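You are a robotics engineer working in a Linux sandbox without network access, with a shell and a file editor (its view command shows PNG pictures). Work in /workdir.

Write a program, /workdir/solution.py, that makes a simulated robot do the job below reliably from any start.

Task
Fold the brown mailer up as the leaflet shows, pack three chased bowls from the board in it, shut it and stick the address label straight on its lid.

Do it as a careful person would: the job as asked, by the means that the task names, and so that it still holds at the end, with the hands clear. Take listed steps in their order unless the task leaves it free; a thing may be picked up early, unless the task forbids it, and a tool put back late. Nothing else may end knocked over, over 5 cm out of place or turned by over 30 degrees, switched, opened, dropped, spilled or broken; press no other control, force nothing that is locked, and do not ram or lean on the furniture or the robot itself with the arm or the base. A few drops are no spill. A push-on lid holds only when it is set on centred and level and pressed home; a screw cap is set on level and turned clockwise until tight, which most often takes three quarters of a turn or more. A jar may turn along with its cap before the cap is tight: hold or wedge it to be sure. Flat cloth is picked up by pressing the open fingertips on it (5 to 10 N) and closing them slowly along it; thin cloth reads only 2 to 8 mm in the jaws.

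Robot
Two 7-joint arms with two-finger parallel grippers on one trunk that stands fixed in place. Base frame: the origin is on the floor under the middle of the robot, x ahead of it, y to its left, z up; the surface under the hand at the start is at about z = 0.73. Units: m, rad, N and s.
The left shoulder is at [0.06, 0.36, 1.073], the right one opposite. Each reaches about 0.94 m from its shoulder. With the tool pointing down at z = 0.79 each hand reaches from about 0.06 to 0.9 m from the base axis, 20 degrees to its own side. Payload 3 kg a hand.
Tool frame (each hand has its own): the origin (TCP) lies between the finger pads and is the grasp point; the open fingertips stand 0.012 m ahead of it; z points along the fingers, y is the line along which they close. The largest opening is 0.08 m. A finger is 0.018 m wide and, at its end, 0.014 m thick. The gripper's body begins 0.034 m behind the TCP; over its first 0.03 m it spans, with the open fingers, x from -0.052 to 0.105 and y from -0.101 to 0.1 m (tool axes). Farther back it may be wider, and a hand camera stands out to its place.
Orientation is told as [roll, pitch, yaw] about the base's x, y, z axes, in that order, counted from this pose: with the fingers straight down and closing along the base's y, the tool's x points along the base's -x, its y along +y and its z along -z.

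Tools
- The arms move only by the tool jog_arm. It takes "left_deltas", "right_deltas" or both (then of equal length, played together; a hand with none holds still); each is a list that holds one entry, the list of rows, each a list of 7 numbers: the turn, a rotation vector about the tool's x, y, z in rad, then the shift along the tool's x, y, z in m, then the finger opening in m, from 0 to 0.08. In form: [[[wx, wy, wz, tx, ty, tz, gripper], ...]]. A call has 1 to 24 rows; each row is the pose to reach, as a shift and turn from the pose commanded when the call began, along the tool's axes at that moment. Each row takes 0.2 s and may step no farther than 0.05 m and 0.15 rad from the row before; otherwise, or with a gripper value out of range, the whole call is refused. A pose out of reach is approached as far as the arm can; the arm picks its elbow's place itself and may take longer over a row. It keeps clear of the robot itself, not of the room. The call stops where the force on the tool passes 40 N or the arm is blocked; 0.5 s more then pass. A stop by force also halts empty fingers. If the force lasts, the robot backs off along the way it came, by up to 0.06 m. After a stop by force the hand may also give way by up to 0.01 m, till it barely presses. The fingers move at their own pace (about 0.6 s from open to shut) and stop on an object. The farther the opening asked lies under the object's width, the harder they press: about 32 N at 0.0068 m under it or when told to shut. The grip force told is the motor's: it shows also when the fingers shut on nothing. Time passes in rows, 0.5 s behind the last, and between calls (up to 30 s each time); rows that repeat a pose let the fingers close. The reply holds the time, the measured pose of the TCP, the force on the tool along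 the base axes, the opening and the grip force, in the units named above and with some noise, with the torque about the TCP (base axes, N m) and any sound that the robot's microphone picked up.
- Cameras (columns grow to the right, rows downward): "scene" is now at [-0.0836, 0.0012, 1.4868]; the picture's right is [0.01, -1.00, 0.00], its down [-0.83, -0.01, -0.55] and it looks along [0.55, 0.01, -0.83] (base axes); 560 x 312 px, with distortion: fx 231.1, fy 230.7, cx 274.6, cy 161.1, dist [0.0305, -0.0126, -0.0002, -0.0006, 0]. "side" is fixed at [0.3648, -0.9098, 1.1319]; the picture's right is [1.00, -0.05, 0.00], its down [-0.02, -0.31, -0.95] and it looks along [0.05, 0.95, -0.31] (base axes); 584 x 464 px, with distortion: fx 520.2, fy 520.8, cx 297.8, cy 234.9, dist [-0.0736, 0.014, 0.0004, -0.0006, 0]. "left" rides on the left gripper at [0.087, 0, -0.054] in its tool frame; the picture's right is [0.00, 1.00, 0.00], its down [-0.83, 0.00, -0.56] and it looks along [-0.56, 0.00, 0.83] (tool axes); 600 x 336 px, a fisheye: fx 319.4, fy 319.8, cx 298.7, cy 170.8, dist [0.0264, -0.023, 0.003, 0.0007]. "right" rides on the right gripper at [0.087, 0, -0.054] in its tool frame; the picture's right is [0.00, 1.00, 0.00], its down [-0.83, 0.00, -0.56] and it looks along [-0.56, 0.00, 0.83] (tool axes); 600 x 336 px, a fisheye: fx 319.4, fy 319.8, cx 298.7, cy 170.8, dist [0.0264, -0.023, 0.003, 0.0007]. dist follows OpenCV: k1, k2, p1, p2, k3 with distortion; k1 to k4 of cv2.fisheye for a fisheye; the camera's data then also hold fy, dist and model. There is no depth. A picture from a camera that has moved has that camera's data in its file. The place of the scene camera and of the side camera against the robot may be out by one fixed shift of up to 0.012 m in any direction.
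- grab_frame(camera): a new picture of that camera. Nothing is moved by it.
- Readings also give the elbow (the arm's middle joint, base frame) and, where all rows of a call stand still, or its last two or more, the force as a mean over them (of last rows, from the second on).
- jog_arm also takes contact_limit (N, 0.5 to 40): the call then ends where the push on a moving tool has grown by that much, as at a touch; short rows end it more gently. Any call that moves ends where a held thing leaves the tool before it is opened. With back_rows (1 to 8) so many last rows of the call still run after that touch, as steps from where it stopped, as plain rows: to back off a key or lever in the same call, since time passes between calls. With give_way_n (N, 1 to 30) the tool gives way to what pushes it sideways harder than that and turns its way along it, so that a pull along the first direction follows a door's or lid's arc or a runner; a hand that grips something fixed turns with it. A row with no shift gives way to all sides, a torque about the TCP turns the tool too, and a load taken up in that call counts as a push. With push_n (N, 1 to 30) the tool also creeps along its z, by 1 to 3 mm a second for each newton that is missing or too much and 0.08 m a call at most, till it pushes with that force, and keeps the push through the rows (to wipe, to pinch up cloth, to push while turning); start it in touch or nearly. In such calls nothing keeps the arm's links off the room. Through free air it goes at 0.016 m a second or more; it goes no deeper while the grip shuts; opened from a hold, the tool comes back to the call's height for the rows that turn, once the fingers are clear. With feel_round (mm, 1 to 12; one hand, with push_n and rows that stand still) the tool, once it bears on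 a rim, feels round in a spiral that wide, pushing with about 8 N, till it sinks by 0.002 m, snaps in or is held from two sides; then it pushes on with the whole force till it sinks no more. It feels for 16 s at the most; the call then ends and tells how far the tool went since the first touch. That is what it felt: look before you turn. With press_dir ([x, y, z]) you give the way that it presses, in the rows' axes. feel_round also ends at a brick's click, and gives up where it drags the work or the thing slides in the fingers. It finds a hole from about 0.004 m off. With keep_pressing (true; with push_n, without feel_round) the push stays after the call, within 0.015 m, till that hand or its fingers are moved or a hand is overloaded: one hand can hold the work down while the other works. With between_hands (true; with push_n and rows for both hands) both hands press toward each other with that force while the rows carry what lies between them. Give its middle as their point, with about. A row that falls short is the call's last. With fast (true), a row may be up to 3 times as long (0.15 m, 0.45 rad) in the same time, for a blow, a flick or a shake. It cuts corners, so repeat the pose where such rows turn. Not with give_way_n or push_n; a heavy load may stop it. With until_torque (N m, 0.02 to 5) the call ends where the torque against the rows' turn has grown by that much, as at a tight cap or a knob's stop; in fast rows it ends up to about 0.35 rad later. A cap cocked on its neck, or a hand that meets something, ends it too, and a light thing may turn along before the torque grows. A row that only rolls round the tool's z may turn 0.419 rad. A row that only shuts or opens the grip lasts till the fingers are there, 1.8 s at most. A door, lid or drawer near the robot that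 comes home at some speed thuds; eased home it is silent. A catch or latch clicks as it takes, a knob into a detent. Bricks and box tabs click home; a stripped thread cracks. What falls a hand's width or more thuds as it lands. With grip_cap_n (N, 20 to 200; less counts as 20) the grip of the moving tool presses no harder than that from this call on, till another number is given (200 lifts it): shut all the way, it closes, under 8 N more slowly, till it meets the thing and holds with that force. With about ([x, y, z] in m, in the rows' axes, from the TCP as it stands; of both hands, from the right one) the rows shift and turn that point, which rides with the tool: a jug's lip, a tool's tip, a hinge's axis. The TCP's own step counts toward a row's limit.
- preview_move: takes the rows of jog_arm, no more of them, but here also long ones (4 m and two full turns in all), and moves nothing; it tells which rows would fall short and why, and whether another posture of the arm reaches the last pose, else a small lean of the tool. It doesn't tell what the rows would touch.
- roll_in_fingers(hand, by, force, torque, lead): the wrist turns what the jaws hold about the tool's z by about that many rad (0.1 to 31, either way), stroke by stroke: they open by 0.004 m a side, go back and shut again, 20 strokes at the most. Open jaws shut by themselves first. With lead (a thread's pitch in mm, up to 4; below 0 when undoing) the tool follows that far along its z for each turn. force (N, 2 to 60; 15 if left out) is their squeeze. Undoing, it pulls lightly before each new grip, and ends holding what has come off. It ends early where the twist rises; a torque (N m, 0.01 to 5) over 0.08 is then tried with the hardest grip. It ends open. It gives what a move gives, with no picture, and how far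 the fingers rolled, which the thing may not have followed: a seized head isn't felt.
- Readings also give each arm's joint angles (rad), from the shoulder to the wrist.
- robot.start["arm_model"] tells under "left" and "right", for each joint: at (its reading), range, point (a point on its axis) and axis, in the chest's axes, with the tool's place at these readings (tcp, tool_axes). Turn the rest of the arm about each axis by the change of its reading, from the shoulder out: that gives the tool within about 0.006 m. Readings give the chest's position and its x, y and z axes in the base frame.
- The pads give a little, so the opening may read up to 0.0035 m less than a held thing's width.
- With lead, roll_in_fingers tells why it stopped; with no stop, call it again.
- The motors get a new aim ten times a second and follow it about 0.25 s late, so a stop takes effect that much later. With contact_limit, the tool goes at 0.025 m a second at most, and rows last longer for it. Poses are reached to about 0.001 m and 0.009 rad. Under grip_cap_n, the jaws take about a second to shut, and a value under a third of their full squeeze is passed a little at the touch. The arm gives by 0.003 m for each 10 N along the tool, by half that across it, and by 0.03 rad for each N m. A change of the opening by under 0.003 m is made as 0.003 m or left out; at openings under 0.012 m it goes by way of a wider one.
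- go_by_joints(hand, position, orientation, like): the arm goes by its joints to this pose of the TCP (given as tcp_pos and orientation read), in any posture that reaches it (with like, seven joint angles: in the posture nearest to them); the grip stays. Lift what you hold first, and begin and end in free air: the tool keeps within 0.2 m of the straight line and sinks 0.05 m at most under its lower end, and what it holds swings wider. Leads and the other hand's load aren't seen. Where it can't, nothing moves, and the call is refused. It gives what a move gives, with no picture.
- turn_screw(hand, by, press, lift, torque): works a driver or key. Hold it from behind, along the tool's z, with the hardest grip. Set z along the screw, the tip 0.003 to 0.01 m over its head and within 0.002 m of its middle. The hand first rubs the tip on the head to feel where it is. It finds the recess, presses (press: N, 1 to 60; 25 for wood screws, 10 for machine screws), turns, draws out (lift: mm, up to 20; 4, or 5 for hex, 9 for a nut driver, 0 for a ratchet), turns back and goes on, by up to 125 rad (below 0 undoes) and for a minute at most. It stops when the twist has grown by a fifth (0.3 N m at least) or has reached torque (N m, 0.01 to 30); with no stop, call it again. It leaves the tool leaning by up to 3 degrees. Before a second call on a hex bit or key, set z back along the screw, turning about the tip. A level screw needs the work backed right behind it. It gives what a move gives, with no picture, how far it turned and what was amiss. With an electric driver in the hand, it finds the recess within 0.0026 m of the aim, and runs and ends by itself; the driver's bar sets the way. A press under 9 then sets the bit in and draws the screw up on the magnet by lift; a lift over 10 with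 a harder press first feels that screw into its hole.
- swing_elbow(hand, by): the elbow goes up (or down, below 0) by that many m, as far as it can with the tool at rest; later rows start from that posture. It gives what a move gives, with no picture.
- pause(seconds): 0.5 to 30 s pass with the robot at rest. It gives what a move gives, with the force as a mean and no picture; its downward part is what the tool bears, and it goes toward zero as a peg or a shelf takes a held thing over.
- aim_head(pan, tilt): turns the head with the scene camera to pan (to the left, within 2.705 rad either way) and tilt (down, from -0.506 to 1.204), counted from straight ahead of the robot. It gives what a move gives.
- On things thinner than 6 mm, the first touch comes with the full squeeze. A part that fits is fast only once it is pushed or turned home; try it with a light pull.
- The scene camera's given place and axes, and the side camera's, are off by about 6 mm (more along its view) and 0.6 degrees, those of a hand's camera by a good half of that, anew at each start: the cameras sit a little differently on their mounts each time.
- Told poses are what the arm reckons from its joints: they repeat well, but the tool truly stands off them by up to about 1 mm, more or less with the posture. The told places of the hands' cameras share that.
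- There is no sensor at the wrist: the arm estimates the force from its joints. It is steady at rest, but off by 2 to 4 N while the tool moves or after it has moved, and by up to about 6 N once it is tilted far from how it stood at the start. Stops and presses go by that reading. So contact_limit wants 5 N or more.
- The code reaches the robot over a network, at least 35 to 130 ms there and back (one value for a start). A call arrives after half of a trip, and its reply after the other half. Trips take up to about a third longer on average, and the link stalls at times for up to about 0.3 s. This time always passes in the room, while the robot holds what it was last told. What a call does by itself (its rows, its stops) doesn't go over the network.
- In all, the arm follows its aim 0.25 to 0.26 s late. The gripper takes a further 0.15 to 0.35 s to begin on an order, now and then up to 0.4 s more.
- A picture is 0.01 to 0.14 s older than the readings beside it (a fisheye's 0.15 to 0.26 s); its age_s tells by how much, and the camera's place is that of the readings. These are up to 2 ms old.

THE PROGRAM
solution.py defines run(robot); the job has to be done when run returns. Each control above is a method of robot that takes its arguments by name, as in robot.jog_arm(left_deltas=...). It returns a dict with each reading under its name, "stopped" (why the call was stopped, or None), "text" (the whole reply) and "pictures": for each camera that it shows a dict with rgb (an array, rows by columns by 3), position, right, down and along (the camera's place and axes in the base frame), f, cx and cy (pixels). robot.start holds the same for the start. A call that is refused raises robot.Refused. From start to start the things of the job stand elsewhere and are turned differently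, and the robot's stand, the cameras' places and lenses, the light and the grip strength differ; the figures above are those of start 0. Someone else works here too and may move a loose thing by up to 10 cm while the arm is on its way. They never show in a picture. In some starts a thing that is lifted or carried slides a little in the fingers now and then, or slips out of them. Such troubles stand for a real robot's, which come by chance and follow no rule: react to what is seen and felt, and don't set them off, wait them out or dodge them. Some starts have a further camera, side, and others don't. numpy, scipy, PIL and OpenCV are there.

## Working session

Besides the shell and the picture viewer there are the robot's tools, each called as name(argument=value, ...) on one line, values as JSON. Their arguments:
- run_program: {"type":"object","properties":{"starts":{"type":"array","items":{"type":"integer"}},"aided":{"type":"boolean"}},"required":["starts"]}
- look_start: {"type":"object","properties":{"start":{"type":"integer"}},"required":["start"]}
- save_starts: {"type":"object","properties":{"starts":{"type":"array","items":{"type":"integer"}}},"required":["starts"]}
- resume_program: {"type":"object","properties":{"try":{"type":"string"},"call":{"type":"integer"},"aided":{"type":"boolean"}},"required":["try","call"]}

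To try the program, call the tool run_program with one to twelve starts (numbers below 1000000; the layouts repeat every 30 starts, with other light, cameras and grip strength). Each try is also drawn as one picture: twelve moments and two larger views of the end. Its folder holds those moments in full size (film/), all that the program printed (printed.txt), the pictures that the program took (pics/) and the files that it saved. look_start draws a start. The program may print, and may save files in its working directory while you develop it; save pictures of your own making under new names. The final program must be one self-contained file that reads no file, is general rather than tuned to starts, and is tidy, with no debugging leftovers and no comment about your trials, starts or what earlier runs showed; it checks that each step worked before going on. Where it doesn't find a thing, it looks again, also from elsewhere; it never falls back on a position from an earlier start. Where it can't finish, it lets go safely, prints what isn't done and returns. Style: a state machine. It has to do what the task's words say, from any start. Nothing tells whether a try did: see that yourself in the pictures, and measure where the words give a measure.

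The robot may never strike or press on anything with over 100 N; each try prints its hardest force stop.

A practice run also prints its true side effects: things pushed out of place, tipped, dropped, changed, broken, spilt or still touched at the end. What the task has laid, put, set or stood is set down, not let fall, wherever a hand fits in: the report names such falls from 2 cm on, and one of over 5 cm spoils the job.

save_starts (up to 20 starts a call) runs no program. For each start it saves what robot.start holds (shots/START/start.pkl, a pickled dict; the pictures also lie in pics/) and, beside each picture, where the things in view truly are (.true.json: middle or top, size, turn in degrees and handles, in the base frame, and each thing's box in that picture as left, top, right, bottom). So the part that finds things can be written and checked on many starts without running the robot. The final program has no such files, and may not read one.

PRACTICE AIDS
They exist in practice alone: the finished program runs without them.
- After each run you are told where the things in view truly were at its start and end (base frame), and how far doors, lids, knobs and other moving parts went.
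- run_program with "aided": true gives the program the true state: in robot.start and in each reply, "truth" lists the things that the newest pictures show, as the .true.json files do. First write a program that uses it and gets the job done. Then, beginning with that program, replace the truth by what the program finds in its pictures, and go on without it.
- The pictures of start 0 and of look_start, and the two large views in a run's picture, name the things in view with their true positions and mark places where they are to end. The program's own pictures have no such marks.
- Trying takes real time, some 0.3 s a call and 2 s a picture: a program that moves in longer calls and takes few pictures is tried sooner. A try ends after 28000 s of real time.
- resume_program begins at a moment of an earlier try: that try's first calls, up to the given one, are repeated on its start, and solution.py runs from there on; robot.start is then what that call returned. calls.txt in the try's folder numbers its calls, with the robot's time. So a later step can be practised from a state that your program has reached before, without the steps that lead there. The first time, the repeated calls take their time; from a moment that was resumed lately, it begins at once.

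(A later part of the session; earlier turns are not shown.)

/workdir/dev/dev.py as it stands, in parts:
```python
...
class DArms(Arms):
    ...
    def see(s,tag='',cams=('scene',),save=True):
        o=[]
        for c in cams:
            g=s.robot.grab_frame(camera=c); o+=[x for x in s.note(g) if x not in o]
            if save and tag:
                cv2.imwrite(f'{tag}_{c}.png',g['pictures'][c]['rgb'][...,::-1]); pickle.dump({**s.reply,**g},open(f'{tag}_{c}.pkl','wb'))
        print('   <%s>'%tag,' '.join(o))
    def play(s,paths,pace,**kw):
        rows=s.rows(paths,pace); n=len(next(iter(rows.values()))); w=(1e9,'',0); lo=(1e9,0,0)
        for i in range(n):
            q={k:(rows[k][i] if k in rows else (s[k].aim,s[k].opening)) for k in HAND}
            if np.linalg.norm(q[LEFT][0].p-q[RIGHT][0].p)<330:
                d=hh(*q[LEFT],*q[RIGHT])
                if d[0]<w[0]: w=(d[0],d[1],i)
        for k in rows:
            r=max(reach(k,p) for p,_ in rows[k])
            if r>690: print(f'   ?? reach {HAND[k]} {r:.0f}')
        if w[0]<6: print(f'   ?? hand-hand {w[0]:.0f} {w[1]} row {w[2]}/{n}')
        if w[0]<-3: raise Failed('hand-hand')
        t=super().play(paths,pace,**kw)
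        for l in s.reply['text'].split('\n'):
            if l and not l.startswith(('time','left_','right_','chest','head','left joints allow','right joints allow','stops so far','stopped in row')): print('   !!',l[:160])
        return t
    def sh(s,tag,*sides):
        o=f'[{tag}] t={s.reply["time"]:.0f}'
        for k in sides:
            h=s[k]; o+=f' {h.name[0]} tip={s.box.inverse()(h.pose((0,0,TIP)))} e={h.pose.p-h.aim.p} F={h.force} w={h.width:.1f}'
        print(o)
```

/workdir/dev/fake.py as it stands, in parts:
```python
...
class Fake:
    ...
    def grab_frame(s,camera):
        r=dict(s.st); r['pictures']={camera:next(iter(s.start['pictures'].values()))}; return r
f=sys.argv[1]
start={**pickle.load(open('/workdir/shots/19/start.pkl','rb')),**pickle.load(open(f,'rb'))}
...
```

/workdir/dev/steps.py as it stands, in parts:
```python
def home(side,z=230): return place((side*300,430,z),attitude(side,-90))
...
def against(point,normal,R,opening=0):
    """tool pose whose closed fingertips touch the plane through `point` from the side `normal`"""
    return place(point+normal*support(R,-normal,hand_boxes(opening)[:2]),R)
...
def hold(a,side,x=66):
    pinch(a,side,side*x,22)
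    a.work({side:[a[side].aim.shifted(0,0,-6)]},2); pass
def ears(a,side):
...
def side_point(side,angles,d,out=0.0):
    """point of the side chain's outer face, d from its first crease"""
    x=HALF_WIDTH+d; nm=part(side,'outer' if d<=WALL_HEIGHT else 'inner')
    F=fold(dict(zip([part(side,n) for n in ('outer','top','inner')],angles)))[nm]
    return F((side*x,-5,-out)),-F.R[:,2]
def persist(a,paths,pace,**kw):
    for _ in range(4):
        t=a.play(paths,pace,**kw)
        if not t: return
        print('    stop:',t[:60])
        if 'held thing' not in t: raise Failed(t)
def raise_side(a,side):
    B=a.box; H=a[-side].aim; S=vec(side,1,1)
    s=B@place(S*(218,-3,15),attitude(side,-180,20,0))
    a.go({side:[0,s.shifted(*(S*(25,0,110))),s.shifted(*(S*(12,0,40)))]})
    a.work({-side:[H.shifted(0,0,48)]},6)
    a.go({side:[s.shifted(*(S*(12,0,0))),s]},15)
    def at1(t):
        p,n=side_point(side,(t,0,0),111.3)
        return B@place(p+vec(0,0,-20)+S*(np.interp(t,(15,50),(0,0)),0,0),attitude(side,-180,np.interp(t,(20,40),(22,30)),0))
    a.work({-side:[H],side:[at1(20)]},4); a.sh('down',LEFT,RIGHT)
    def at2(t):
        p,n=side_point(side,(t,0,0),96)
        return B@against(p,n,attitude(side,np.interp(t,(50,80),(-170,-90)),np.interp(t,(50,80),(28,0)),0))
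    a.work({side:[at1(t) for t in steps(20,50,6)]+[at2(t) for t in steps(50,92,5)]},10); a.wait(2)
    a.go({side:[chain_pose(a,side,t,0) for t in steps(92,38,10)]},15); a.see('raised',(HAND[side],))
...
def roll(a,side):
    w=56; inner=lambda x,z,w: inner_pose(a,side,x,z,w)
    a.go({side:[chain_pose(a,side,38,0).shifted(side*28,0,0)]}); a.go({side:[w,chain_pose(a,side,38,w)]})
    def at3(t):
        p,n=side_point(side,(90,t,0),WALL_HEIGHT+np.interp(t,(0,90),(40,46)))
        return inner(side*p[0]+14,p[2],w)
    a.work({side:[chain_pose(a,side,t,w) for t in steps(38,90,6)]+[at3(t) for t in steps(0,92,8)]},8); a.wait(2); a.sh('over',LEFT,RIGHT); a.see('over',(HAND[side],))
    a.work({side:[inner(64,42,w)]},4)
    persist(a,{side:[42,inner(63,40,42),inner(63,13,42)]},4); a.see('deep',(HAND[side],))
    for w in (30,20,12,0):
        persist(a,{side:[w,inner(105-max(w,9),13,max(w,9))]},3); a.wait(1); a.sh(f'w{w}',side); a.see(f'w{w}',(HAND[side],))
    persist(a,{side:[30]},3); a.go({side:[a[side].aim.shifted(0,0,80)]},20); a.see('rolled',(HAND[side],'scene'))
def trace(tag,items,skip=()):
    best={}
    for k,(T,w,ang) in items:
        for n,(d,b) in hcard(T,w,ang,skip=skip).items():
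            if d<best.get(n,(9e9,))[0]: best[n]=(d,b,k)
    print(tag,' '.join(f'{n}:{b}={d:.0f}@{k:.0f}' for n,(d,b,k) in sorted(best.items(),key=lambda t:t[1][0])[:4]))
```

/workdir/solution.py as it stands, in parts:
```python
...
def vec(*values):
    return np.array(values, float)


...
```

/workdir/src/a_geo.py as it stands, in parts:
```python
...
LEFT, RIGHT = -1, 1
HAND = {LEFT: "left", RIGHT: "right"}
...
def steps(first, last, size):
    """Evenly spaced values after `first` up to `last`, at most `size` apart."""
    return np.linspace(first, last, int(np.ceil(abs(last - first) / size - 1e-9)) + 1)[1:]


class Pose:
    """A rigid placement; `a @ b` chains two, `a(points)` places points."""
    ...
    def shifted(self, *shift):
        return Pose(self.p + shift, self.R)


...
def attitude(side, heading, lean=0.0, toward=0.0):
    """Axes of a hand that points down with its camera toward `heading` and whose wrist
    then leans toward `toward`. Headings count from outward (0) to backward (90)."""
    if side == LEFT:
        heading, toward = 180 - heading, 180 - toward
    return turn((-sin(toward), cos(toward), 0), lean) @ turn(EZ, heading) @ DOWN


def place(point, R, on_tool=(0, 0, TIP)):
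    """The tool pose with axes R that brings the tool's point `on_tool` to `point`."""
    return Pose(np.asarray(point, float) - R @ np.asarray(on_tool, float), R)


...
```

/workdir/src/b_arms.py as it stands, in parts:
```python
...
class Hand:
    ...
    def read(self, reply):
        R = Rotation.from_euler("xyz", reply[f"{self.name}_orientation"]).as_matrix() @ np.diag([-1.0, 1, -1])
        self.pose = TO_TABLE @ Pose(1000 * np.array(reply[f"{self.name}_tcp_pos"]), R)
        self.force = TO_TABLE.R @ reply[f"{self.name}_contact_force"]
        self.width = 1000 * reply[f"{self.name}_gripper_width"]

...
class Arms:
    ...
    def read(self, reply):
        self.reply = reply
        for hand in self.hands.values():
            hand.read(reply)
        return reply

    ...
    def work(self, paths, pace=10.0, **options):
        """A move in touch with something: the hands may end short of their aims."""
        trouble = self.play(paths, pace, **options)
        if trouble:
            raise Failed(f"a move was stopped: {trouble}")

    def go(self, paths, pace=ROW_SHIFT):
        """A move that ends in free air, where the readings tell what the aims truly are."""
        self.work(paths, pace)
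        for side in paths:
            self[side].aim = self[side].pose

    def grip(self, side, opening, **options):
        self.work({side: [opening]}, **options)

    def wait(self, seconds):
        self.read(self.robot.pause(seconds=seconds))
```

resume_program(try="031_start19", call=104, aided=true)

```text
start 19: the program ran to its end; ended at 239 s after 20 calls; force stops 0; side effects: parcel flap is still touched; picture: runs/032_start19/film.png
truly, at the start (base frame, m): brown mailer middle [0.546, 0.001, 0.731], turned -90.0 degrees; chased bowl middle [0.619, 0.35, 0.751], turned -71.0 degrees; brown mailer inside top [0.55, 0.001, 0.733], turned -90.0 degrees; chased bowl middle [0.529, 0.318, 0.751], turned -71.0 degrees; chased bowl middle [0.709, 0.381, 0.751], turned -71.0 degrees; address label middle [0.528, -0.323, 0.805], turned -92.0 degrees; brown mailer right front ear middle [0.462, -0.125, 0.731], turned to -0.0 degrees (shut 90.0, open 0.0); brown mailer front wall middle [0.461, 0.001, 0.731], turned to 0.0 degrees (shut 90.0, open 0.0); brown mailer right outer wall middle [0.546, -0.129, 0.731], turned to -0.0 degrees (shut 90.0, open 0.0); brown mailer right wall top middle [0.546, -0.159, 0.731], turned to 0.0 degrees (shut 90.0, open 0.0); brown mailer right inner wall middle [0.546, -0.188, 0.731], turned to 0.0 degrees (shut 90.0, open 0.0); brown mailer right back ear middle [0.631, -0.125, 0.731], turned to 0.0 degrees (shut 90.0, open 0.0); brown mailer back wall middle [0.632, 0.001, 0.731], turned to -0.0 degrees (shut 90.0, open 0.0); brown mailer left front ear middle [0.462, 0.127, 0.731], turned to -0.0 degrees (shut 90.0, open 0.0); brown mailer left outer wall middle [0.546, 0.131, 0.731], turned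 to -0.0 degrees (shut 90.0, open 0.0); board middle [0.619, 0.35, 0.735], turned -71.0 degrees
truly, at the end (base frame, m): brown mailer middle [0.508, 0.002, 0.731], turned -89.0 degrees; chased bowl middle [0.619, 0.35, 0.751], turned -71.0 degrees; brown mailer inside top [0.512, 0.003, 0.733], turned -89.0 degrees; chased bowl middle [0.529, 0.318, 0.751], turned -71.0 degrees; chased bowl middle [0.709, 0.381, 0.751], turned -71.0 degrees; address label middle [0.528, -0.323, 0.805], turned -92.0 degrees; brown mailer tuck flap middle [0.56, 0.004, 0.922], turned to 0.5 degrees (shut 90.0, open 0.0); brown mailer left wall top middle [0.506, 0.103, 0.785], turned to 80.1 degrees (shut 90.0, open 0.0); brown mailer left inner wall middle [0.506, 0.099, 0.76], turned to 99.0 degrees (shut 90.0, open 0.0); brown mailer left lid wing middle [0.561, 0.115, 0.844], turned to 0.0 degrees (shut 90.0, open 0.0); brown mailer left outer wall middle [0.506, 0.106, 0.758], turned to 89.6 degrees (shut 90.0, open 0.0); brown mailer left front ear middle [0.473, 0.102, 0.756], turned to 89.5 degrees (shut 90.0, open 0.0); brown mailer left back ear middle [0.538, 0.103, 0.756], turned to 89.5 degrees (shut 90.0, open 0.0); brown mailer lid middle [0.564, 0.004, 0.842], turned to 1.5 degrees (shut 90.0, open 0.0); brown mailer right lid wing middle [0.567, -0.107, 0.844], turned to -1.3 degrees (shut 90.0, open 0.0); brown mailer front wall middle [0.45, 0.001, 0.758], turned to 91.0 degrees (shut 90.0, open 0.0)
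truly, parts that move: brown mailer right front ear turns from 90 (shut) to 0 (open) degrees: -0 at the start, -34.3 to -0 on the way, -34.3 at the end; brown mailer front wall turns from 90 (shut) to 0 (open) degrees: 0 at the start, 0 to 92.3 on the way, 91 at the end; brown mailer right outer wall turns from 90 (shut) to 0 (open) degrees: -0 at the start, -0 to 0.2 on the way, 0.2 at the end; brown mailer right wall top turns from 90 (shut) to 0 (open) degrees: 0 at the start, 0 to 0 on the way, -0 at the end; brown mailer right inner wall turns from 90 (shut) to 0 (open) degrees: 0 at the start, 0 to 0 on the way, -0 at the end; brown mailer right back ear turns from 90 (shut) to 0 (open) degrees: 0 at the start, -12.2 to 0 on the way, -12.2 at the end; brown mailer back wall turns from 90 (shut) to 0 (open) degrees: -0 at the start, -0 to 91 on the way, 91 at the end; brown mailer left front ear turns from 90 (shut) to 0 (open) degrees: -0 at the start, -33.7 to 143.3 on the way, 89.5 at the end
   <> M=-4,508,2,y1,t0 LOW=90 LIW=104 LFE=90 LWT=71 LBE=90 LID=2 FW=91 BW=90
[z10] t=223 l tip=[-98.2  -4.6  13.6] e=[1.8 0.4 3.6] F=[ 6.5 -3.4 10.7] w=12.8
   <> M=-4,509,1,y1,t0 LOW=90 LIW=105 LFE=90 LWT=70 LBE=90 LID=2 FW=91 BW=90
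[z7] t=226 l tip=[-98.6  -4.3  11.8] e=[1.4 0.6 4.8] F=[ 4.4 -4.4 12.7] w=12.7
   <> M=-4,509,1,y1,t0 LOW=90 LIW=105 LFE=90 LWT=70 LBE=90 LID=2 FW=91 BW=91
[z4] t=229 l tip=[-98.7  -4.2  11.7] e=[1.3 0.7 7.7] F=[ 3.  -7.2 19.5] w=12.6
   <> M=-4,509,1,y1,t0 LOW=90 LIW=106 LFE=90 LWT=70 LBE=90 LID=2 FW=91 BW=91
[z1] t=231 l tip=[-98.8  -4.1  11.7] e=[ 1.3  0.8 10.7] F=[ 1.6 -9.5 26.8] w=12.5
   <> M=-4,509,1,y1,t0 LOW=90 LIW=106 LFE=90 LWT=70 LBE=90 LID=2 FW=91 BW=91
[shut] t=235 l tip=[-99.7  -3.4  10.6] e=[0.4 1.5 9.6] F=[-0.9 -8.  25.3] w=9.3
   <> M=-4,510,1,y1,t0 LOW=90 LIW=100 LFE=90 LWT=80 LBE=90 LID=2 FW=91 BW=91
   <rolled> M=-2,508,2,y1,t0 TF=0 LWT=80 LIW=99 LOW=90 LFE=90 LBE=90 LID=2 RLW=-1 FW=91
```

```bash
cd /workdir; tail -22 runs/032_start19/calls.txt | cut -c1-60 | tr '\n' ';'; cat > dev/e17.py <<'E'
PRESET={"front":92,"back":90}
def run(robot):
    a=DArms(robot); a[LEFT].opening=30; a[RIGHT].opening=0
    a.see('',('left',)); side=LEFT
    R=attitude(side,-90); B=a.box
    a.go({side:[0,B@place((-99,-5,68),R)]})
    for z in (56,53,50,47,44):
        persist(a,{side:[B@place((-99,-5,z),R)]},2); print([k for k in a.reply if not k.startswith(('left','right'))], a.reply.get('sound')); a.wait(1); a.sh(f'z{z}',side); a.see('',(HAND[side],))
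    a.go({side:[a[side].aim.shifted(0,0,80)]},20); a.see('rolled',(HAND[side],'scene'))
E
dev/mk steps.py e17.py
```

```text
103 218.8 s jog_arm;104 220.4 s pause;105 220.5 s grab_frame;106 221.7 s jog_arm;107 223.3 s pause;108 223.4 s grab_frame;109 224.4 s jog_arm;110 226.0 s pause;111 226.1 s grab_frame;112 227.1 s jog_arm;113 228.7 s pause;114 228.8 s grab_frame;115 229.8 s jog_arm;116 231.4 s pause;117 231.5 s grab_frame;118 233.2 s jog_arm;119 234.8 s pause;120 234.9 s grab_frame;121 237.1 s jog_arm;122 238.5 s jog_arm;123 238.6 s grab_frame;124 238.7 s grab_frame;
```

resume_program(try="032_start19", call=123, aided=true)

```text
start 19: the program ran to its end; ended at 256 s after 20 calls; force stops 0; side effects: parcel flap is still touched; picture: runs/033_start19/film.png
truly, at the start (base frame, m): brown mailer middle [0.546, 0.001, 0.731], turned -90.0 degrees; chased bowl middle [0.619, 0.35, 0.751], turned -71.0 degrees; brown mailer inside top [0.55, 0.001, 0.733], turned -90.0 degrees; chased bowl middle [0.529, 0.318, 0.751], turned -71.0 degrees; chased bowl middle [0.709, 0.381, 0.751], turned -71.0 degrees; address label middle [0.528, -0.323, 0.805], turned -92.0 degrees; brown mailer right front ear middle [0.462, -0.125, 0.731], turned to -0.0 degrees (shut 90.0, open 0.0); brown mailer front wall middle [0.461, 0.001, 0.731], turned to 0.0 degrees (shut 90.0, open 0.0); brown mailer right outer wall middle [0.546, -0.129, 0.731], turned to -0.0 degrees (shut 90.0, open 0.0); brown mailer right wall top middle [0.546, -0.159, 0.731], turned to 0.0 degrees (shut 90.0, open 0.0); brown mailer right inner wall middle [0.546, -0.188, 0.731], turned to 0.0 degrees (shut 90.0, open 0.0); brown mailer right back ear middle [0.631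, -0.125, 0.731], turned to 0.0 degrees (shut 90.0, open 0.0); brown mailer back wall middle [0.632, 0.001, 0.731], turned to -0.0 degrees (shut 90.0, open 0.0); brown mailer left front ear middle [0.462, 0.127, 0.731], turned to -0.0 degrees (shut 90.0, open 0.0); brown mailer left outer wall middle [0.546, 0.131, 0.731], turned to -0.0 degrees (shut 90.0, open 0.0); board middle [0.619, 0.35, 0.735], turned -71.0 degrees
truly, at the end (base frame, m): brown mailer middle [0.508, 0.002, 0.732], turned -88.0 degrees; chased bowl middle [0.619, 0.35, 0.751], turned -71.0 degrees; brown mailer inside top [0.512, 0.003, 0.733], turned -88.0 degrees; chased bowl middle [0.529, 0.318, 0.751], turned -71.0 degrees; chased bowl middle [0.709, 0.381, 0.751], turned -71.0 degrees; address label middle [0.528, -0.323, 0.805], turned -92.0 degrees; brown mailer tuck flap middle [0.56, 0.004, 0.922], turned to 0.7 degrees (shut 90.0, open 0.0); brown mailer left lid wing middle [0.561, 0.115, 0.844], turned to 0.0 degrees (shut 90.0, open 0.0); brown mailer left wall top middle [0.505, 0.103, 0.785], turned to 90.0 degrees (shut 90.0, open 0.0); brown mailer lid middle [0.564, 0.004, 0.842], turned to 1.3 degrees (shut 90.0, open 0.0); brown mailer left inner wall middle [0.505, 0.099, 0.759], turned to 89.2 degrees (shut 90.0, open 0.0); brown mailer left outer wall middle [0.505, 0.106, 0.758], turned to 89.5 degrees (shut 90.0, open 0.0); brown mailer left back ear middle [0.538, 0.103, 0.756], turned to 89.5 degrees (shut 90.0, open 0.0); brown mailer right lid wing middle [0.567, -0.107, 0.844], turned to -1.3 degrees (shut 90.0, open 0.0); brown mailer front wall middle [0.449, 0.001, 0.758], turned to 91.0 degrees (shut 90.0, open 0.0); brown mailer back wall middle [0.566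, 0.004, 0.758], turned to 90.9 degrees (shut 90.0, open 0.0)
truly, parts that move: brown mailer right front ear turns from 90 (shut) to 0 (open) degrees: -0 at the start, -0 to -0 on the way, -0 at the end; brown mailer front wall turns from 90 (shut) to 0 (open) degrees: 0 at the start, 0 to 91.1 on the way, 91 at the end; brown mailer right outer wall turns from 90 (shut) to 0 (open) degrees: -0 at the start, -0 to -0 on the way, -0 at the end; brown mailer right wall top turns from 90 (shut) to 0 (open) degrees: 0 at the start, 0 to 0 on the way, 0 at the end; brown mailer right inner wall turns from 90 (shut) to 0 (open) degrees: 0 at the start, 0 to 0 on the way, 0 at the end; brown mailer right back ear turns from 90 (shut) to 0 (open) degrees: 0 at the start, 0 to 0 on the way, 0 at the end; brown mailer back wall turns from 90 (shut) to 0 (open) degrees: -0 at the start, -0 to 91 on the way, 90.9 at the end; brown mailer left front ear turns from 90 (shut) to 0 (open) degrees: -0 at the start, -0 to 90 on the way, 89.5 at the end
   <> M=-2,508,2,y1,t0 TF=0 LWT=80 LIW=99 LOW=90 LFE=90 LBE=90 LID=2 RLW=-1 FW=91
['stopped', 'text', 'time', 'chest position', 'chest axes', 'head pan, tilt', 'truth', 'pictures'] None
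[z56] t=244 l tip=[-99.1  -4.5  57. ] e=[-0.1  0.5  1. ] F=[-0.1 -1.2  2.4] w=0.0
   <> M=-2,508,2,y1,t0 LWT=80 TF=1 LIW=99 LOW=90 LFE=90 LBE=90 LID=1 RLW=-1 FW=91
['stopped', 'text', 'time', 'chest position', 'chest axes', 'head pan, tilt', 'truth', 'pictures'] None
[z53] t=246 l tip=[-98.7  -4.4  56.7] e=[0.3 0.6 3.7] F=[-0.5 -2.8  7. ] w=0.0
   <> M=-2,508,2,y1,t0 LWT=80 TF=1 LIW=99 LOW=90 LFE=90 LBE=90 LID=1 RLW=-1 FW=91
['stopped', 'text', 'time', 'chest position', 'chest axes', 'head pan, tilt', 'truth', 'pictures'] None
[z50] t=249 l tip=[-97.8  -4.4  56.2] e=[1.1 0.6 6.2] F=[-0.1 -4.7 13.4] w=0.0
   <> M=-2,508,1,y1,t0 LWT=85 TF=1 LIW=95 LOW=90 LFE=90 LBE=90 LID=1 FW=91 RLW=-1
['stopped', 'text', 'time', 'chest position', 'chest axes', 'head pan, tilt', 'truth', 'pictures'] None
[z47] t=252 l tip=[-97.6  -4.3  55.9] e=[1.3 0.7 8.9] F=[-2.1 -7.5 21.3] w=0.0
   <> M=-2,508,1,y1,t0 LWT=89 TF=1 LIW=92 LOW=90 LFE=90 LBE=90 LID=2 FW=91 RLW=-1
['stopped', 'text', 'time', 'chest position', 'chest axes', 'head pan, tilt', 'truth', 'pictures'] None
[z44] t=254 l tip=[-97.9  -4.3  55.6] e=[ 1.1  0.7 11.6] F=[-3.1 -8.9 26.2] w=0.0
   <> M=-2,508,1,y1,t0 LWT=91 TF=0 LIW=89 LOW=90 LFE=90 LBE=90 LID=2 FW=91 RLW=-1
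   <rolled> M=-2,508,2,y2,t0 TF=1 LWT=90 LID=1 LIW=89 LOW=90 LBE=90 RLW=-1 FW=91 BW=91
```

```bash
cd /workdir; grep -n grab runs/031_start19/calls.txt | tr '\n' ';' | cut -c1-700; python3 - <<'E'
import re
s=open('dev/steps.py').read()
i=s.index("    for w in (30,20,12,0):"); j=s.index("def trace")
s=s[:i]+'''    for w in (30,20,12):
        persist(a,{side:[w,inner(105-w,13,w)]},3); a.wait(0.5)
    a.see('',(HAND[side],))
    persist(a,{side:[inner(94,2,12)]},3); a.sh('palm',side); persist(a,{side:[0]},3); a.wait(1); a.sh('shut',side); a.see('',(HAND[side],))
    persist(a,{side:[inner(94,13,12)]},3); persist(a,{side:[26]},3); a.go({side:[inner(94,72,12)]},20); a.see('',(HAND[side],))
    top=lambda z: a.box@place((side*99.5,-5,z),attitude(side,-90))
    a.go({side:[0,top(68)]}); a.wait(0.5); a.work({side:[top(56)]},4); a.work({side:[top(44)]},2); a.sh('press',side); a.wait(1)
    a.go({side:[top(100)]},20); a.see('rolled',(HAND[side],'scene'))
def release(a,side,w=30):
    a.work({side:[a[side].aim.shifted(0,0,5)]},2); a.grip(side,w); a.go({side:[a[side].aim@Pose((0,0,-70))]})
def shift(a,side,dx):
    H=a[side].aim
    a.work({side:[H.shifted(0,0,6),H.shifted(dx,0,7),H.shifted(dx,0,6)]},15); a.grip(side,30); a.go({side:[a[side].aim@Pose((0,0,-70))]})
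'''+s[j:]
s=s.replace("def raise_side(a,side):","def raise_side(a,side,lift=48):").replace("H.shifted(0,0,48)","H.shifted(0,0,lift)")
open('dev/steps.py','w').write(s)
s=open('dev/dev.py').read()
i=s.index("        for l in s.reply['text']"); j=s.index("        return t\n")
blk=s[i:j]; s=s[:i]+s[j:]
s=s.replace("    def sh(","    def read(s,r):\n        super().read(r)\n"+blk+"        return r\n    def sh(")
open('dev/dev.py','w').write(s)
E
cat > dev/e16.py <<'E'
PRESET={"front":92,"back":84,"left back ear":75,"right back ear":-12,"left front ear":88,"right front ear":-34}
def run(robot):
    a=DArms(robot); a[LEFT].opening=0; a[RIGHT].opening=0
    a.see('',('left','scene')); a[RIGHT].aim=a[RIGHT].aim.shifted(0,0,-5)
    roll(a,LEFT)
    a.go({LEFT:[a.box@place((-330,-20,160),attitude(LEFT,-60))]})
    shift(a,RIGHT,-100)
    a.go({RIGHT:[0,a.box@place((220,0,160),attitude(RIGHT,-150))],LEFT:[a.box@place((-190,-60,200),attitude(LEFT,0))]}); a.see('',('left','scene')); a.ang['back']=90
    hold(a,LEFT); ears(a,RIGHT); raise_side(a,RIGHT,36); roll(a,RIGHT)
    release(a,LEFT); a.go({LEFT:[home(LEFT)],RIGHT:[home(RIGHT)]}); a.see('box',('scene','left','right'))
E
dev/mk steps.py e16.py
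```

```text
5:5 7.8 s grab_frame;12:12 31.9 s grab_frame;15:15 35.4 s grab_frame;28:28 63.8 s grab_frame;38:38 88.9 s grab_frame;47:47 118.0 s grab_frame;49:49 122.5 s grab_frame;50:50 122.6 s grab_frame;51:51 122.7 s grab_frame;52:52 122.8 s grab_frame;61:61 146.5 s grab_frame;67:67 161.7 s grab_frame;76:76 182.8 s grab_frame;80:80 186.3 s grab_frame;81:81 186.4 s grab_frame;85:85 193.6 s grab_frame;86:86 193.7 s grab_frame;92:92 205.7 s grab_frame;95:95 210.4 s grab_frame;99:99 214.6 s grab_frame;102:102 217.8 s grab_frame;105:105 220.5 s grab_frame;108:108 223.5 s grab_frame;111:111 226.6 s grab_frame;112:112 226.8 s grab_frame;
```

resume_program(try="031_start19", call=76, aided=true)

```text
start 19: the program ran to its end; ended at 342 s after 104 calls; force stops 0; side effects: none; picture: runs/034_start19/film.png
truly, at the start (base frame, m): brown mailer middle [0.546, 0.001, 0.731], turned -90.0 degrees; chased bowl middle [0.619, 0.35, 0.751], turned -71.0 degrees; brown mailer inside top [0.55, 0.001, 0.733], turned -90.0 degrees; chased bowl middle [0.529, 0.318, 0.751], turned -71.0 degrees; chased bowl middle [0.709, 0.381, 0.751], turned -71.0 degrees; address label middle [0.528, -0.323, 0.805], turned -92.0 degrees; brown mailer right front ear middle [0.462, -0.125, 0.731], turned to -0.0 degrees (shut 90.0, open 0.0); brown mailer front wall middle [0.461, 0.001, 0.731], turned to 0.0 degrees (shut 90.0, open 0.0); brown mailer right outer wall middle [0.546, -0.129, 0.731], turned to -0.0 degrees (shut 90.0, open 0.0); brown mailer right wall top middle [0.546, -0.159, 0.731], turned to 0.0 degrees (shut 90.0, open 0.0); brown mailer right inner wall middle [0.546, -0.188, 0.731], turned to 0.0 degrees (shut 90.0, open 0.0); brown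 mailer right back ear middle [0.631, -0.125, 0.731], turned to 0.0 degrees (shut 90.0, open 0.0); brown mailer back wall middle [0.632, 0.001, 0.731], turned to -0.0 degrees (shut 90.0, open 0.0); brown mailer left front ear middle [0.462, 0.127, 0.731], turned to -0.0 degrees (shut 90.0, open 0.0); brown mailer left outer wall middle [0.546, 0.131, 0.731], turned to -0.0 degrees (shut 90.0, open 0.0); board middle [0.619, 0.35, 0.735], turned -71.0 degrees
truly, at the end (base frame, m): brown mailer middle [0.509, 0.104, 0.731], turned -89.0 degrees; chased bowl middle [0.619, 0.35, 0.751], turned -71.0 degrees; brown mailer inside top [0.513, 0.104, 0.733], turned -89.0 degrees; chased bowl middle [0.529, 0.318, 0.751], turned -71.0 degrees; chased bowl middle [0.709, 0.381, 0.751], turned -71.0 degrees; address label middle [0.528, -0.323, 0.805], turned -92.0 degrees; brown mailer left inner wall middle [0.507, 0.229, 0.788], turned to 63.5 degrees (shut 90.0, open 0.0); brown mailer left lid wing middle [0.587, 0.217, 0.842], turned to 0.0 degrees (shut 90.0, open 0.0); brown mailer left wall top middle [0.507, 0.249, 0.769], turned to 38.1 degrees (shut 90.0, open 0.0); brown mailer left front ear middle [0.474, 0.205, 0.757], turned to 85.8 degrees (shut 90.0, open 0.0); brown mailer left outer wall middle [0.507, 0.228, 0.749], turned to 40.0 degrees (shut 90.0, open 0.0); label feeder middle [0.571, -0.325, 0.767], turned -92.0 degrees; brown mailer left back ear middle [0.546, 0.211, 0.761], turned to 75.0 degrees (shut 90.0, open 0.0); brown mailer tuck flap middle [0.602, 0.105, 0.919], turned to 1.1 degrees (shut 90.0, open 0.0); brown mailer lid middle [0.588, 0.105, 0.84], turned to 0.7 degrees (shut 90.0, open 0.0); brown mailer front wall middle [0.45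, 0.103, 0.758], turned to 90.1 degrees (shut 90.0, open 0.0)
truly, parts that move: brown mailer right front ear turns from 90 (shut) to 0 (open) degrees: -0 at the start, -34.3 to 145.1 on the way, 82.4 at the end; brown mailer front wall turns from 90 (shut) to 0 (open) degrees: 0 at the start, 0 to 92.3 on the way, 90.1 at the end; brown mailer right outer wall turns from 90 (shut) to 0 (open) degrees: -0 at the start, -0 to 0.8 on the way, 0 at the end; brown mailer right wall top turns from 90 (shut) to 0 (open) degrees: 0 at the start, -0.4 to 0.2 on the way, 0.2 at the end; brown mailer right inner wall turns from 90 (shut) to 0 (open) degrees: 0 at the start, -0.3 to 0.1 on the way, 0.1 at the end; brown mailer right back ear turns from 90 (shut) to 0 (open) degrees: 0 at the start, -12.2 to 134.9 on the way, 75.9 at the end; brown mailer back wall turns from 90 (shut) to 0 (open) degrees: -0 at the start, -0 to 86.8 on the way, 79.9 at the end; brown mailer left front ear turns from 90 (shut) to 0 (open) degrees: -0 at the start, -33.7 to 143.3 on the way, 85.8 at the end
   <> M=-4,512,2,y1,t0 LIW=1 RFE=-34 LWT=13 FW=92 LOW=41 LFE=88 LBE=75
[over] t=195 l tip=[-98.9  -4.2  56.2] e=[0.3 0.8 1.6] F=[-2.3 -0.6  5. ] w=56.2 r tip=[ 62.1 -58.8  27. ] e=[0.  0.1 4.7] F=[1.5 1.1 8.8] w=2.9
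   <over> M=-4,512,1,y1,t0 LWT=72 LIW=22 LOW=90 LFE=90 LBE=99 RFE=-34 FW=91
   <deep> M=-4,512,2,y1,t0 LIW=73 LOW=88 LFE=90 LWT=66 LBE=89 RFE=-34 FW=92 BW=81
   <> M=-4,511,1,y1,t0 LOW=90 LIW=110 LFE=90 LWT=67 LBE=90 RFE=-34 FW=92
[palm] t=209 l tip=[-98.5  -3.2  11.6] e=[1.4 1.7 9.6] F=[-0.4 -6.5 20.6] w=11.9
[shut] t=212 l tip=[-99.9  -3.1  11.9] e=[0.1 1.8 9.9] F=[-2.2 -7.8 22.9] w=9.2
   <> M=-4,511,1,y1,t0 LOW=90 LIW=110 LFE=90 LWT=70 LBE=90 RFE=-34 FW=91
   <> M=-5,511,2,y1,t0 LIW=64 LWT=40 RFE=-34 LFE=88 LOW=51 FW=92 LBE=81
[press] t=222 l tip=[-94.5  -4.9  58.5] e=[ 4.9  0.2 14.5] F=[  0.5 -10.1  34.4] w=0.0
   <rolled> M=-5,511,2,y1,t0 RFE=-34 LIW=64 FW=92 LWT=39 LFE=88 LBE=79 LOW=40
   <> M=-104,510,1,y1,t0 TF=1 LIW=64 LFE=86 LID=1 LWT=39 LOW=40 FW=90 LBE=78
   ?? hand-hand 6 block/body2 row 21/22
   <> M=-104,509,2,y1,t0 LFE=86 FW=90 LIW=64 LOW=40 RLW=-1 LWT=39 RBE=76 RFE=-34 LBE=75
   <> M=-104,509,2,y1,t0 LFE=86 FW=90 RFE=82 LOW=40 LIW=64 LWT=39 RBE=76 LBE=75 RLW=-1
[down] t=282 l tip=[-62.1 -57.8  28.4] e=[0.  1.5 6.1] F=[-1.7 -2.1 15.8] w=2.9 r tip=[206.2  -5.4  19.1] e=[-2.1 -0.4  1. ] F=[3.  0.4 0.4] w=0.0
   <raised> M=-104,510,2,y1,t0 LFE=86 FW=90 LOW=40 LIW=64 ROW=1 LWT=38 LBE=75 RFE=82
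[over] t=306 l tip=[-62.3 -58.7  28.2] e=[-0.1  1.6  5.9] F=[-2.  -1.8 16.2] w=2.9 r tip=[98.7 -4.8 53.8] e=[-0.5  0.2 -0.8] F=[ 2.  -0.8  2.7] w=56.0
   <over> M=-104,510,2,y1,t0 LFE=86 RFE=82 RBE=76 FW=90 ROW=1 LOW=40 LIW=64 RLW=-1 LWT=38
   <deep> M=-104,510,2,y1,t0 RFE=87 LFE=86 RBE=76 ROW=1 FW=90 LOW=39 LIW=64 LWT=38 LBE=75
   <> M=-104,510,2,y1,t0 RFE=87 ROW=1 LFE=86 RBE=76 FW=90 LOW=39 LIW=64 LWT=38
[palm] t=318 r tip=[99.6 -4.3  3.2] e=[-0.5  0.7  1.2] F=[ 1.6 -0.5  6. ] w=12.1
[shut] t=321 r tip=[99.9 -4.2  3.2] e=[-0.1  0.8  1.2] F=[ 1.8 -0.5  6.1] w=2.8
   <> M=-104,510,1,y1,t0 RFE=90 LFE=86 RBE=76 FW=90 LOW=39 LIW=64 LWT=38
   <> M=-104,510,1,y1,t0 LFE=86 RFE=82 RBE=76 FW=90 LOW=40 LIW=64 RLW=-1 LWT=38
[press] t=331 r tip=[100.   -5.1  44.3] e=[ 0.4 -0.1  0.3] F=[1.1 1.1 1.2] w=0.0
   <rolled> M=-104,510,2,y1,t0 LFE=86 FW=90 LOW=40 LIW=64 RLW=-1 RFE=82 RBE=76 LWT=38 LBE=75
   <box> M=-104,509,1,y1,t0 LIW=64 LWT=38 LFE=86 LOW=40 LBE=75 TF=1 LID=1 FW=90
```

```bash
cd /workdir; tail -2 runs/033_start19/calls.txt; python3 - <<'E'
s=open('dev/steps.py').read()
i=s.index("def shift"); j=s.index("def trace")
s=s[:i]+'''def shift(a,side,dx):
    H=a[side].aim
    a.work({side:[H.shifted(0,0,7),H.shifted(dx,0,7),H.shifted(dx,0,0)]},15); a.box=a.box.shifted(dx,0,0)
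'''+s[j:]
open('dev/steps.py','w').write(s)
E
cat > dev/e16.py <<'E'
PRESET={"front":91,"back":90,"left back ear":90,"right back ear":-12,"left front ear":90,"right front ear":-34}
def run(robot):
    a=DArms(robot); a[LEFT].opening=0; a[RIGHT].opening=0
    a.see('',('left','scene')); a[RIGHT].aim=a[RIGHT].aim.shifted(0,0,-4)
    release(a,RIGHT)
    a.go({RIGHT:[0,a.box@place((220,0,260),attitude(RIGHT,-90))],LEFT:[a.box@place((-120,-60,150),attitude(LEFT,0))]}); a.see('',('left','scene'))
    hold(a,LEFT); shift(a,LEFT,-100); a.go({RIGHT:[a.box@place((220,0,160),attitude(RIGHT,-150))]}); a.see('',('right','scene'))
    ears(a,RIGHT); raise_side(a,RIGHT,36); roll(a,RIGHT)
    release(a,LEFT); a.go({LEFT:[home(LEFT)],RIGHT:[home(RIGHT)]}); a.see('box',('scene','left','right'))
E
dev/mk steps.py e16.py
```

```text
142 256.1 s grab_frame
143 256.2 s grab_frame
```

resume_program(try="033_start19", call=143, aided=true)

```text
start 19: the program ran to its end; ended at 374 s after 76 calls; force stops 0; side effects: none; picture: runs/035_start19/film.png
truly, at the start (base frame, m): brown mailer middle [0.546, 0.001, 0.731], turned -90.0 degrees; chased bowl middle [0.619, 0.35, 0.751], turned -71.0 degrees; brown mailer inside top [0.55, 0.001, 0.733], turned -90.0 degrees; chased bowl middle [0.529, 0.318, 0.751], turned -71.0 degrees; chased bowl middle [0.709, 0.381, 0.751], turned -71.0 degrees; address label middle [0.528, -0.323, 0.805], turned -92.0 degrees; brown mailer right front ear middle [0.462, -0.125, 0.731], turned to -0.0 degrees (shut 90.0, open 0.0); brown mailer front wall middle [0.461, 0.001, 0.731], turned to 0.0 degrees (shut 90.0, open 0.0); brown mailer right outer wall middle [0.546, -0.129, 0.731], turned to -0.0 degrees (shut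 90.0, open 0.0); brown mailer right wall top middle [0.546, -0.159, 0.731], turned to 0.0 degrees (shut 90.0, open 0.0); brown mailer right inner wall middle [0.546, -0.188, 0.731], turned to 0.0 degrees (shut 90.0, open 0.0); brown mailer right back ear middle [0.631, -0.125, 0.731], turned to 0.0 degrees (shut 90.0, open 0.0); brown mailer back wall middle [0.632, 0.001, 0.731], turned to -0.0 degrees (shut 90.0, open 0.0); brown mailer left front ear middle [0.462, 0.127, 0.731], turned to -0.0 degrees (shut 90.0, open 0.0); brown mailer left outer wall middle [0.546, 0.131, 0.731], turned to -0.0 degrees (shut 90.0, open 0.0); board middle [0.619, 0.35, 0.735], turned -71.0 degrees
truly, at the end (base frame, m): brown mailer middle [0.516, 0.106, 0.731], turned -87.0 degrees; chased bowl middle [0.619, 0.35, 0.751], turned -71.0 degrees; brown mailer inside top [0.52, 0.107, 0.733], turned -87.0 degrees; chased bowl middle [0.529, 0.318, 0.751], turned -71.0 degrees; address label middle [0.528, -0.323, 0.805], turned -92.0 degrees; brown mailer left lid wing middle [0.571, 0.221, 0.844], turned to 0.0 degrees (shut 90.0, open 0.0); brown mailer left wall top middle [0.51, 0.207, 0.785], turned to 90.0 degrees (shut 90.0, open 0.0); brown mailer left outer wall middle [0.51, 0.21, 0.758], turned to 89.5 degrees (shut 90.0, open 0.0); brown mailer tuck flap middle [0.58, 0.11, 0.922], turned to 0.1 degrees (shut 90.0, open 0.0); brown mailer left inner wall middle [0.51, 0.203, 0.758], turned to 89.2 degrees (shut 90.0, open 0.0); label feeder middle [0.571, -0.325, 0.767], turned -92.0 degrees; brown mailer left back ear middle [0.544, 0.208, 0.757], turned to 89.5 degrees (shut 90.0, open 0.0); brown mailer lid middle [0.577, 0.11, 0.842], turned to -0.9 degrees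 (shut 90.0, open 0.0); brown mailer front wall middle [0.457, 0.103, 0.758], turned to 89.4 degrees (shut 90.0, open 0.0); board middle [0.619, 0.35, 0.735], turned -71.0 degrees; brown mailer back wall middle [0.575, 0.11, 0.758], turned to 89.1 degrees (shut 90.0, open 0.0)
truly, parts that move: brown mailer right front ear turns from 90 (shut) to 0 (open) degrees: -0 at the start, -34.2 to 144.3 on the way, 89.5 at the end; brown mailer front wall turns from 90 (shut) to 0 (open) degrees: 0 at the start, 0 to 91.2 on the way, 89.4 at the end; brown mailer right outer wall turns from 90 (shut) to 0 (open) degrees: -0 at the start, -0 to 90.5 on the way, 89.5 at the end; brown mailer right wall top turns from 90 (shut) to 0 (open) degrees: 0 at the start, 0 to 99 on the way, 89.6 at the end; brown mailer right inner wall turns from 90 (shut) to 0 (open) degrees: 0 at the start, 0 to 108.8 on the way, 89.6 at the end; brown mailer right back ear turns from 90 (shut) to 0 (open) degrees: 0 at the start, -10 to 133.9 on the way, 89.5 at the end; brown mailer back wall turns from 90 (shut) to 0 (open) degrees: -0 at the start, -0 to 90.9 on the way, 89.1 at the end; brown mailer left front ear turns from 90 (shut) to 0 (open) degrees: -0 at the start, -0 to 90 on the way, 89.5 at the end
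   <> M=-2,508,2,y2,t0 TF=1 LWT=90 LID=1 LIW=89 LOW=90 LBE=90 RLW=-1 FW=91 BW=91 M=-2,508,2,y1,t0
   <> M=-3,511,1,y1,t0 LWT=90 LOW=90 LIW=89 LBE=90 FW=91 RLW=-1 BW=91
   <> M=-101,511,2,y1,t0 LIW=89 LWT=90 LOW=90 FW=91 RLW=-1 BW=91 RBE=-10
   ?? hand-hand 3 block/body2 row 21/22
   <> M=-102,511,2,y1,t0 LIW=89 LWT=90 LOW=90 FW=91 RLW=-1 RBE=76 RFE=-34 BW=91
   <> M=-102,511,2,y1,t0 LIW=89 LWT=90 LOW=90 FW=91 RFE=82 RLW=-1 RBE=76 BW=91
[down] t=313 l tip=[-63.8 -58.3  27.6] e=[-0.9 -0.1  4.4] F=[-4.6 -4.5 18.7] w=2.9 r tip=[209.6  -4.4  19.9] e=[1.2 0.6 1.8] F=[ 5.9  1.9 -1.2] w=0.0
   <raised> M=-103,512,2,y1,t0 RIW=1 LIW=89 RWT=4 LWT=90 LOW=90 FW=91 ROW=44 LBE=90 RFE=87 RBE=86 RLW=62
[over] t=337 l tip=[-63.8 -58.6  27.3] e=[-1.9  0.5  4.1] F=[-5.9 -2.3 13.3] w=2.9 r tip=[99.1 -5.6 54.8] e=[-0.  -0.5  0.2] F=[4.7 0.7 5.2] w=55.6
   <over> M=-105,512,1,y1,t0 RWT=84 RIW=10 ROW=90 RFE=90 RBE=90 LIW=89 LWT=90 LOW=90 FW=91 RLW=113 LBE=90
   <deep> M=-104,512,1,y2,t0 RIW=41 ROW=90 RFE=90 RWT=99 RBE=90 LIW=89 LWT=90 LOW=90 FW=91 LBE=90
    stop: stopped in row 3 (right hand): the held thing left the tool;
   <> M=-105,513,2,y2,t0 ROW=90 RIW=105 RFE=90 RWT=70 RBE=90 LIW=89 LWT=90 LOW=90 FW=90 LBE=90
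[palm] t=351 r tip=[99.  -4.9 11.6] e=[-0.9  0.   9.6] F=[ 4.6 -8.1 23.5] w=12.9
[shut] t=354 r tip=[99.7 -3.8 11.9] e=[-0.4  1.1  9.9] F=[ 6.4 -8.1 24.1] w=10.3
   <> M=-106,514,2,y3,t0 ROW=90 RIW=109 RFE=90 RWT=70 RBE=90 LIW=89 LWT=90 LOW=90 FW=90 LBE=90 RLW=121
   <> M=-105,514,2,y2,t0 RWT=77 RIW=102 ROW=90 RLW=118 RFE=90 LIW=89 RBE=90 LWT=90 LOW=90 FW=90 LBE=90
   !! heard: click, click
[press] t=364 r tip=[98.1 -4.8 55.9] e=[-1.3  0.1 11.9] F=[ 8.1 -8.5 27. ] w=0.0
   <rolled> M=-105,513,2,y2,t0 RLW=114 RWT=90 LIW=89 LWT=90 LOW=90 FW=90 RIW=90 ROW=90 RFE=90 RBE=90 LBE=90
   <box> M=-106,516,1,y3,t0 LWT=90 LOW=90 LIW=89 LBE=90 LID=-1 FW=89 BW=89
```

```bash
cd /workdir; python3 - <<'E'
import cv2,numpy as np
a=cv2.imread('runs/035_start19/box_scene.png'); b=cv2.imread('runs/035_start19/box_left.png'); c=cv2.imread('runs/035_start19/raised_right.png'); d=cv2.imread('runs/035_start19/rolled_scene.png')
z=lambda a: cv2.resize(a[60:228,130:430],(600,336),interpolation=cv2.INTER_CUBIC)
cv2.imwrite('v/a.png',np.vstack([np.hstack([z(a),b]),np.hstack([c,z(d)])]))
E
```

```text
(no output)
```

View /workdir/v/a.png

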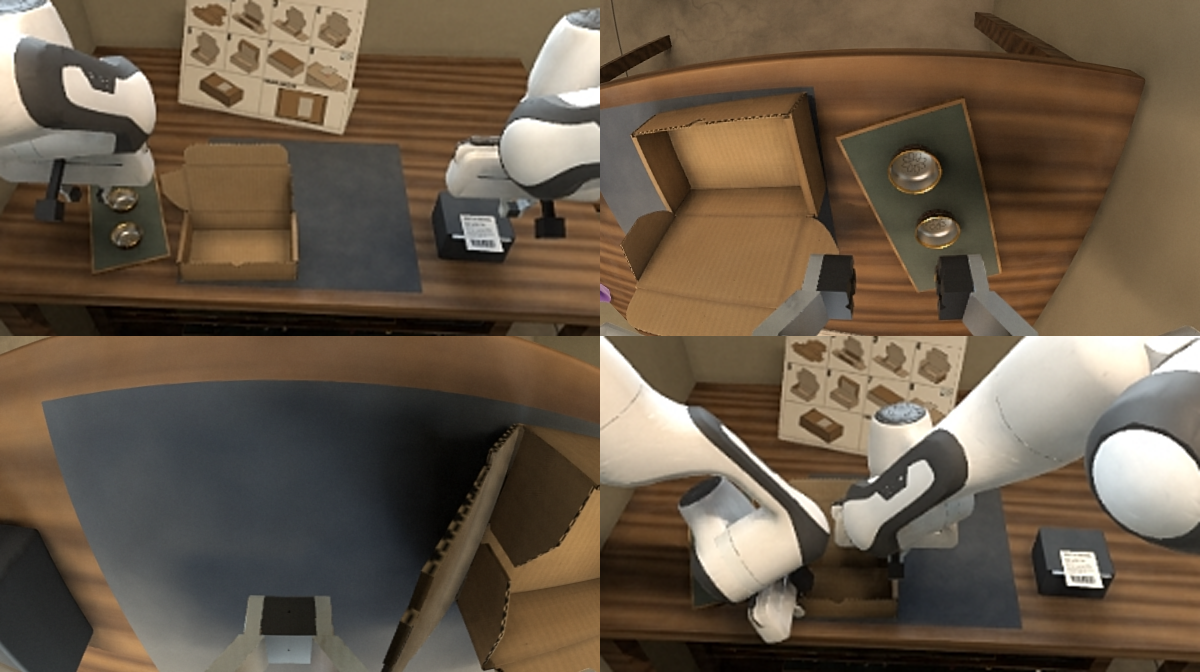

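```bash
cd /workdir; cat > dev/t1.py <<'E'
side=RIGHT; S=vec(side,1,1)
for back in (80,90):
    base={'front':91,'back':back,'right back ear':76,'right front ear':82}
    def A(t): return {**base,'right outer':t}
    def at1(t):
        p,n=side_point(side,(t,0,0),111.3)
        return place(p+vec(0,0,-20),attitude(side,-180,np.interp(t,(20,40),(22,30)),0))
    def at2(t,H=((50,80),(-170,-90)),L=((50,80),(28,0))):
        p,n=side_point(side,(t,0,0),96)
        return against(p,n,attitude(side,np.interp(t,*H),np.interp(t,*L),0))
    sk=('right inner','right outer','right top')
    trace('at1',[(t,(at1(t),0,A(t))) for t in steps(20,50,3)],sk)
    trace('at2',[(t,(at2(t),0,A(t))) for t in steps(50,92,2)],sk)
    for H,L in [(((50,65),(-170,-90)),((50,85),(30,0))),(((50,62),(-150,-90)),((50,85),(35,0)))]:
        trace('new',[(t,(at2(t,H,L),0,A(t))) for t in steps(50,92,2)],sk)
E
dev/mk steps.py t1.py; python3 solution.py
```

```text
at1 right inner:body=23@23 right wing:body=44@50 right back ear:tip=58@50 right front ear:tip=65@50
at2 right wing:body=-3@60 lid:body=15@66 right inner:body=22@64 tuck:body2=23@68
new right wing:body=4@56 right inner:body=23@56 lid:body=30@60 tuck:body=39@60
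new right wing:body=9@54 right inner:body=24@56 lid:block=36@92 tuck:block=41@92
at1 right inner:body=23@23 right wing:cam=43@26 lid:cam=46@50 tuck:cam=47@50
at2 right wing:body=-15@64 lid:body=-3@68 tuck:body=-1@70 right inner:body=22@64
new right wing:body=-10@58 lid:block=13@92 tuck:block=15@92 right inner:body=23@56
new right wing:body=-4@56 lid:block=13@92 tuck:block=15@92 right inner:body=24@56
```

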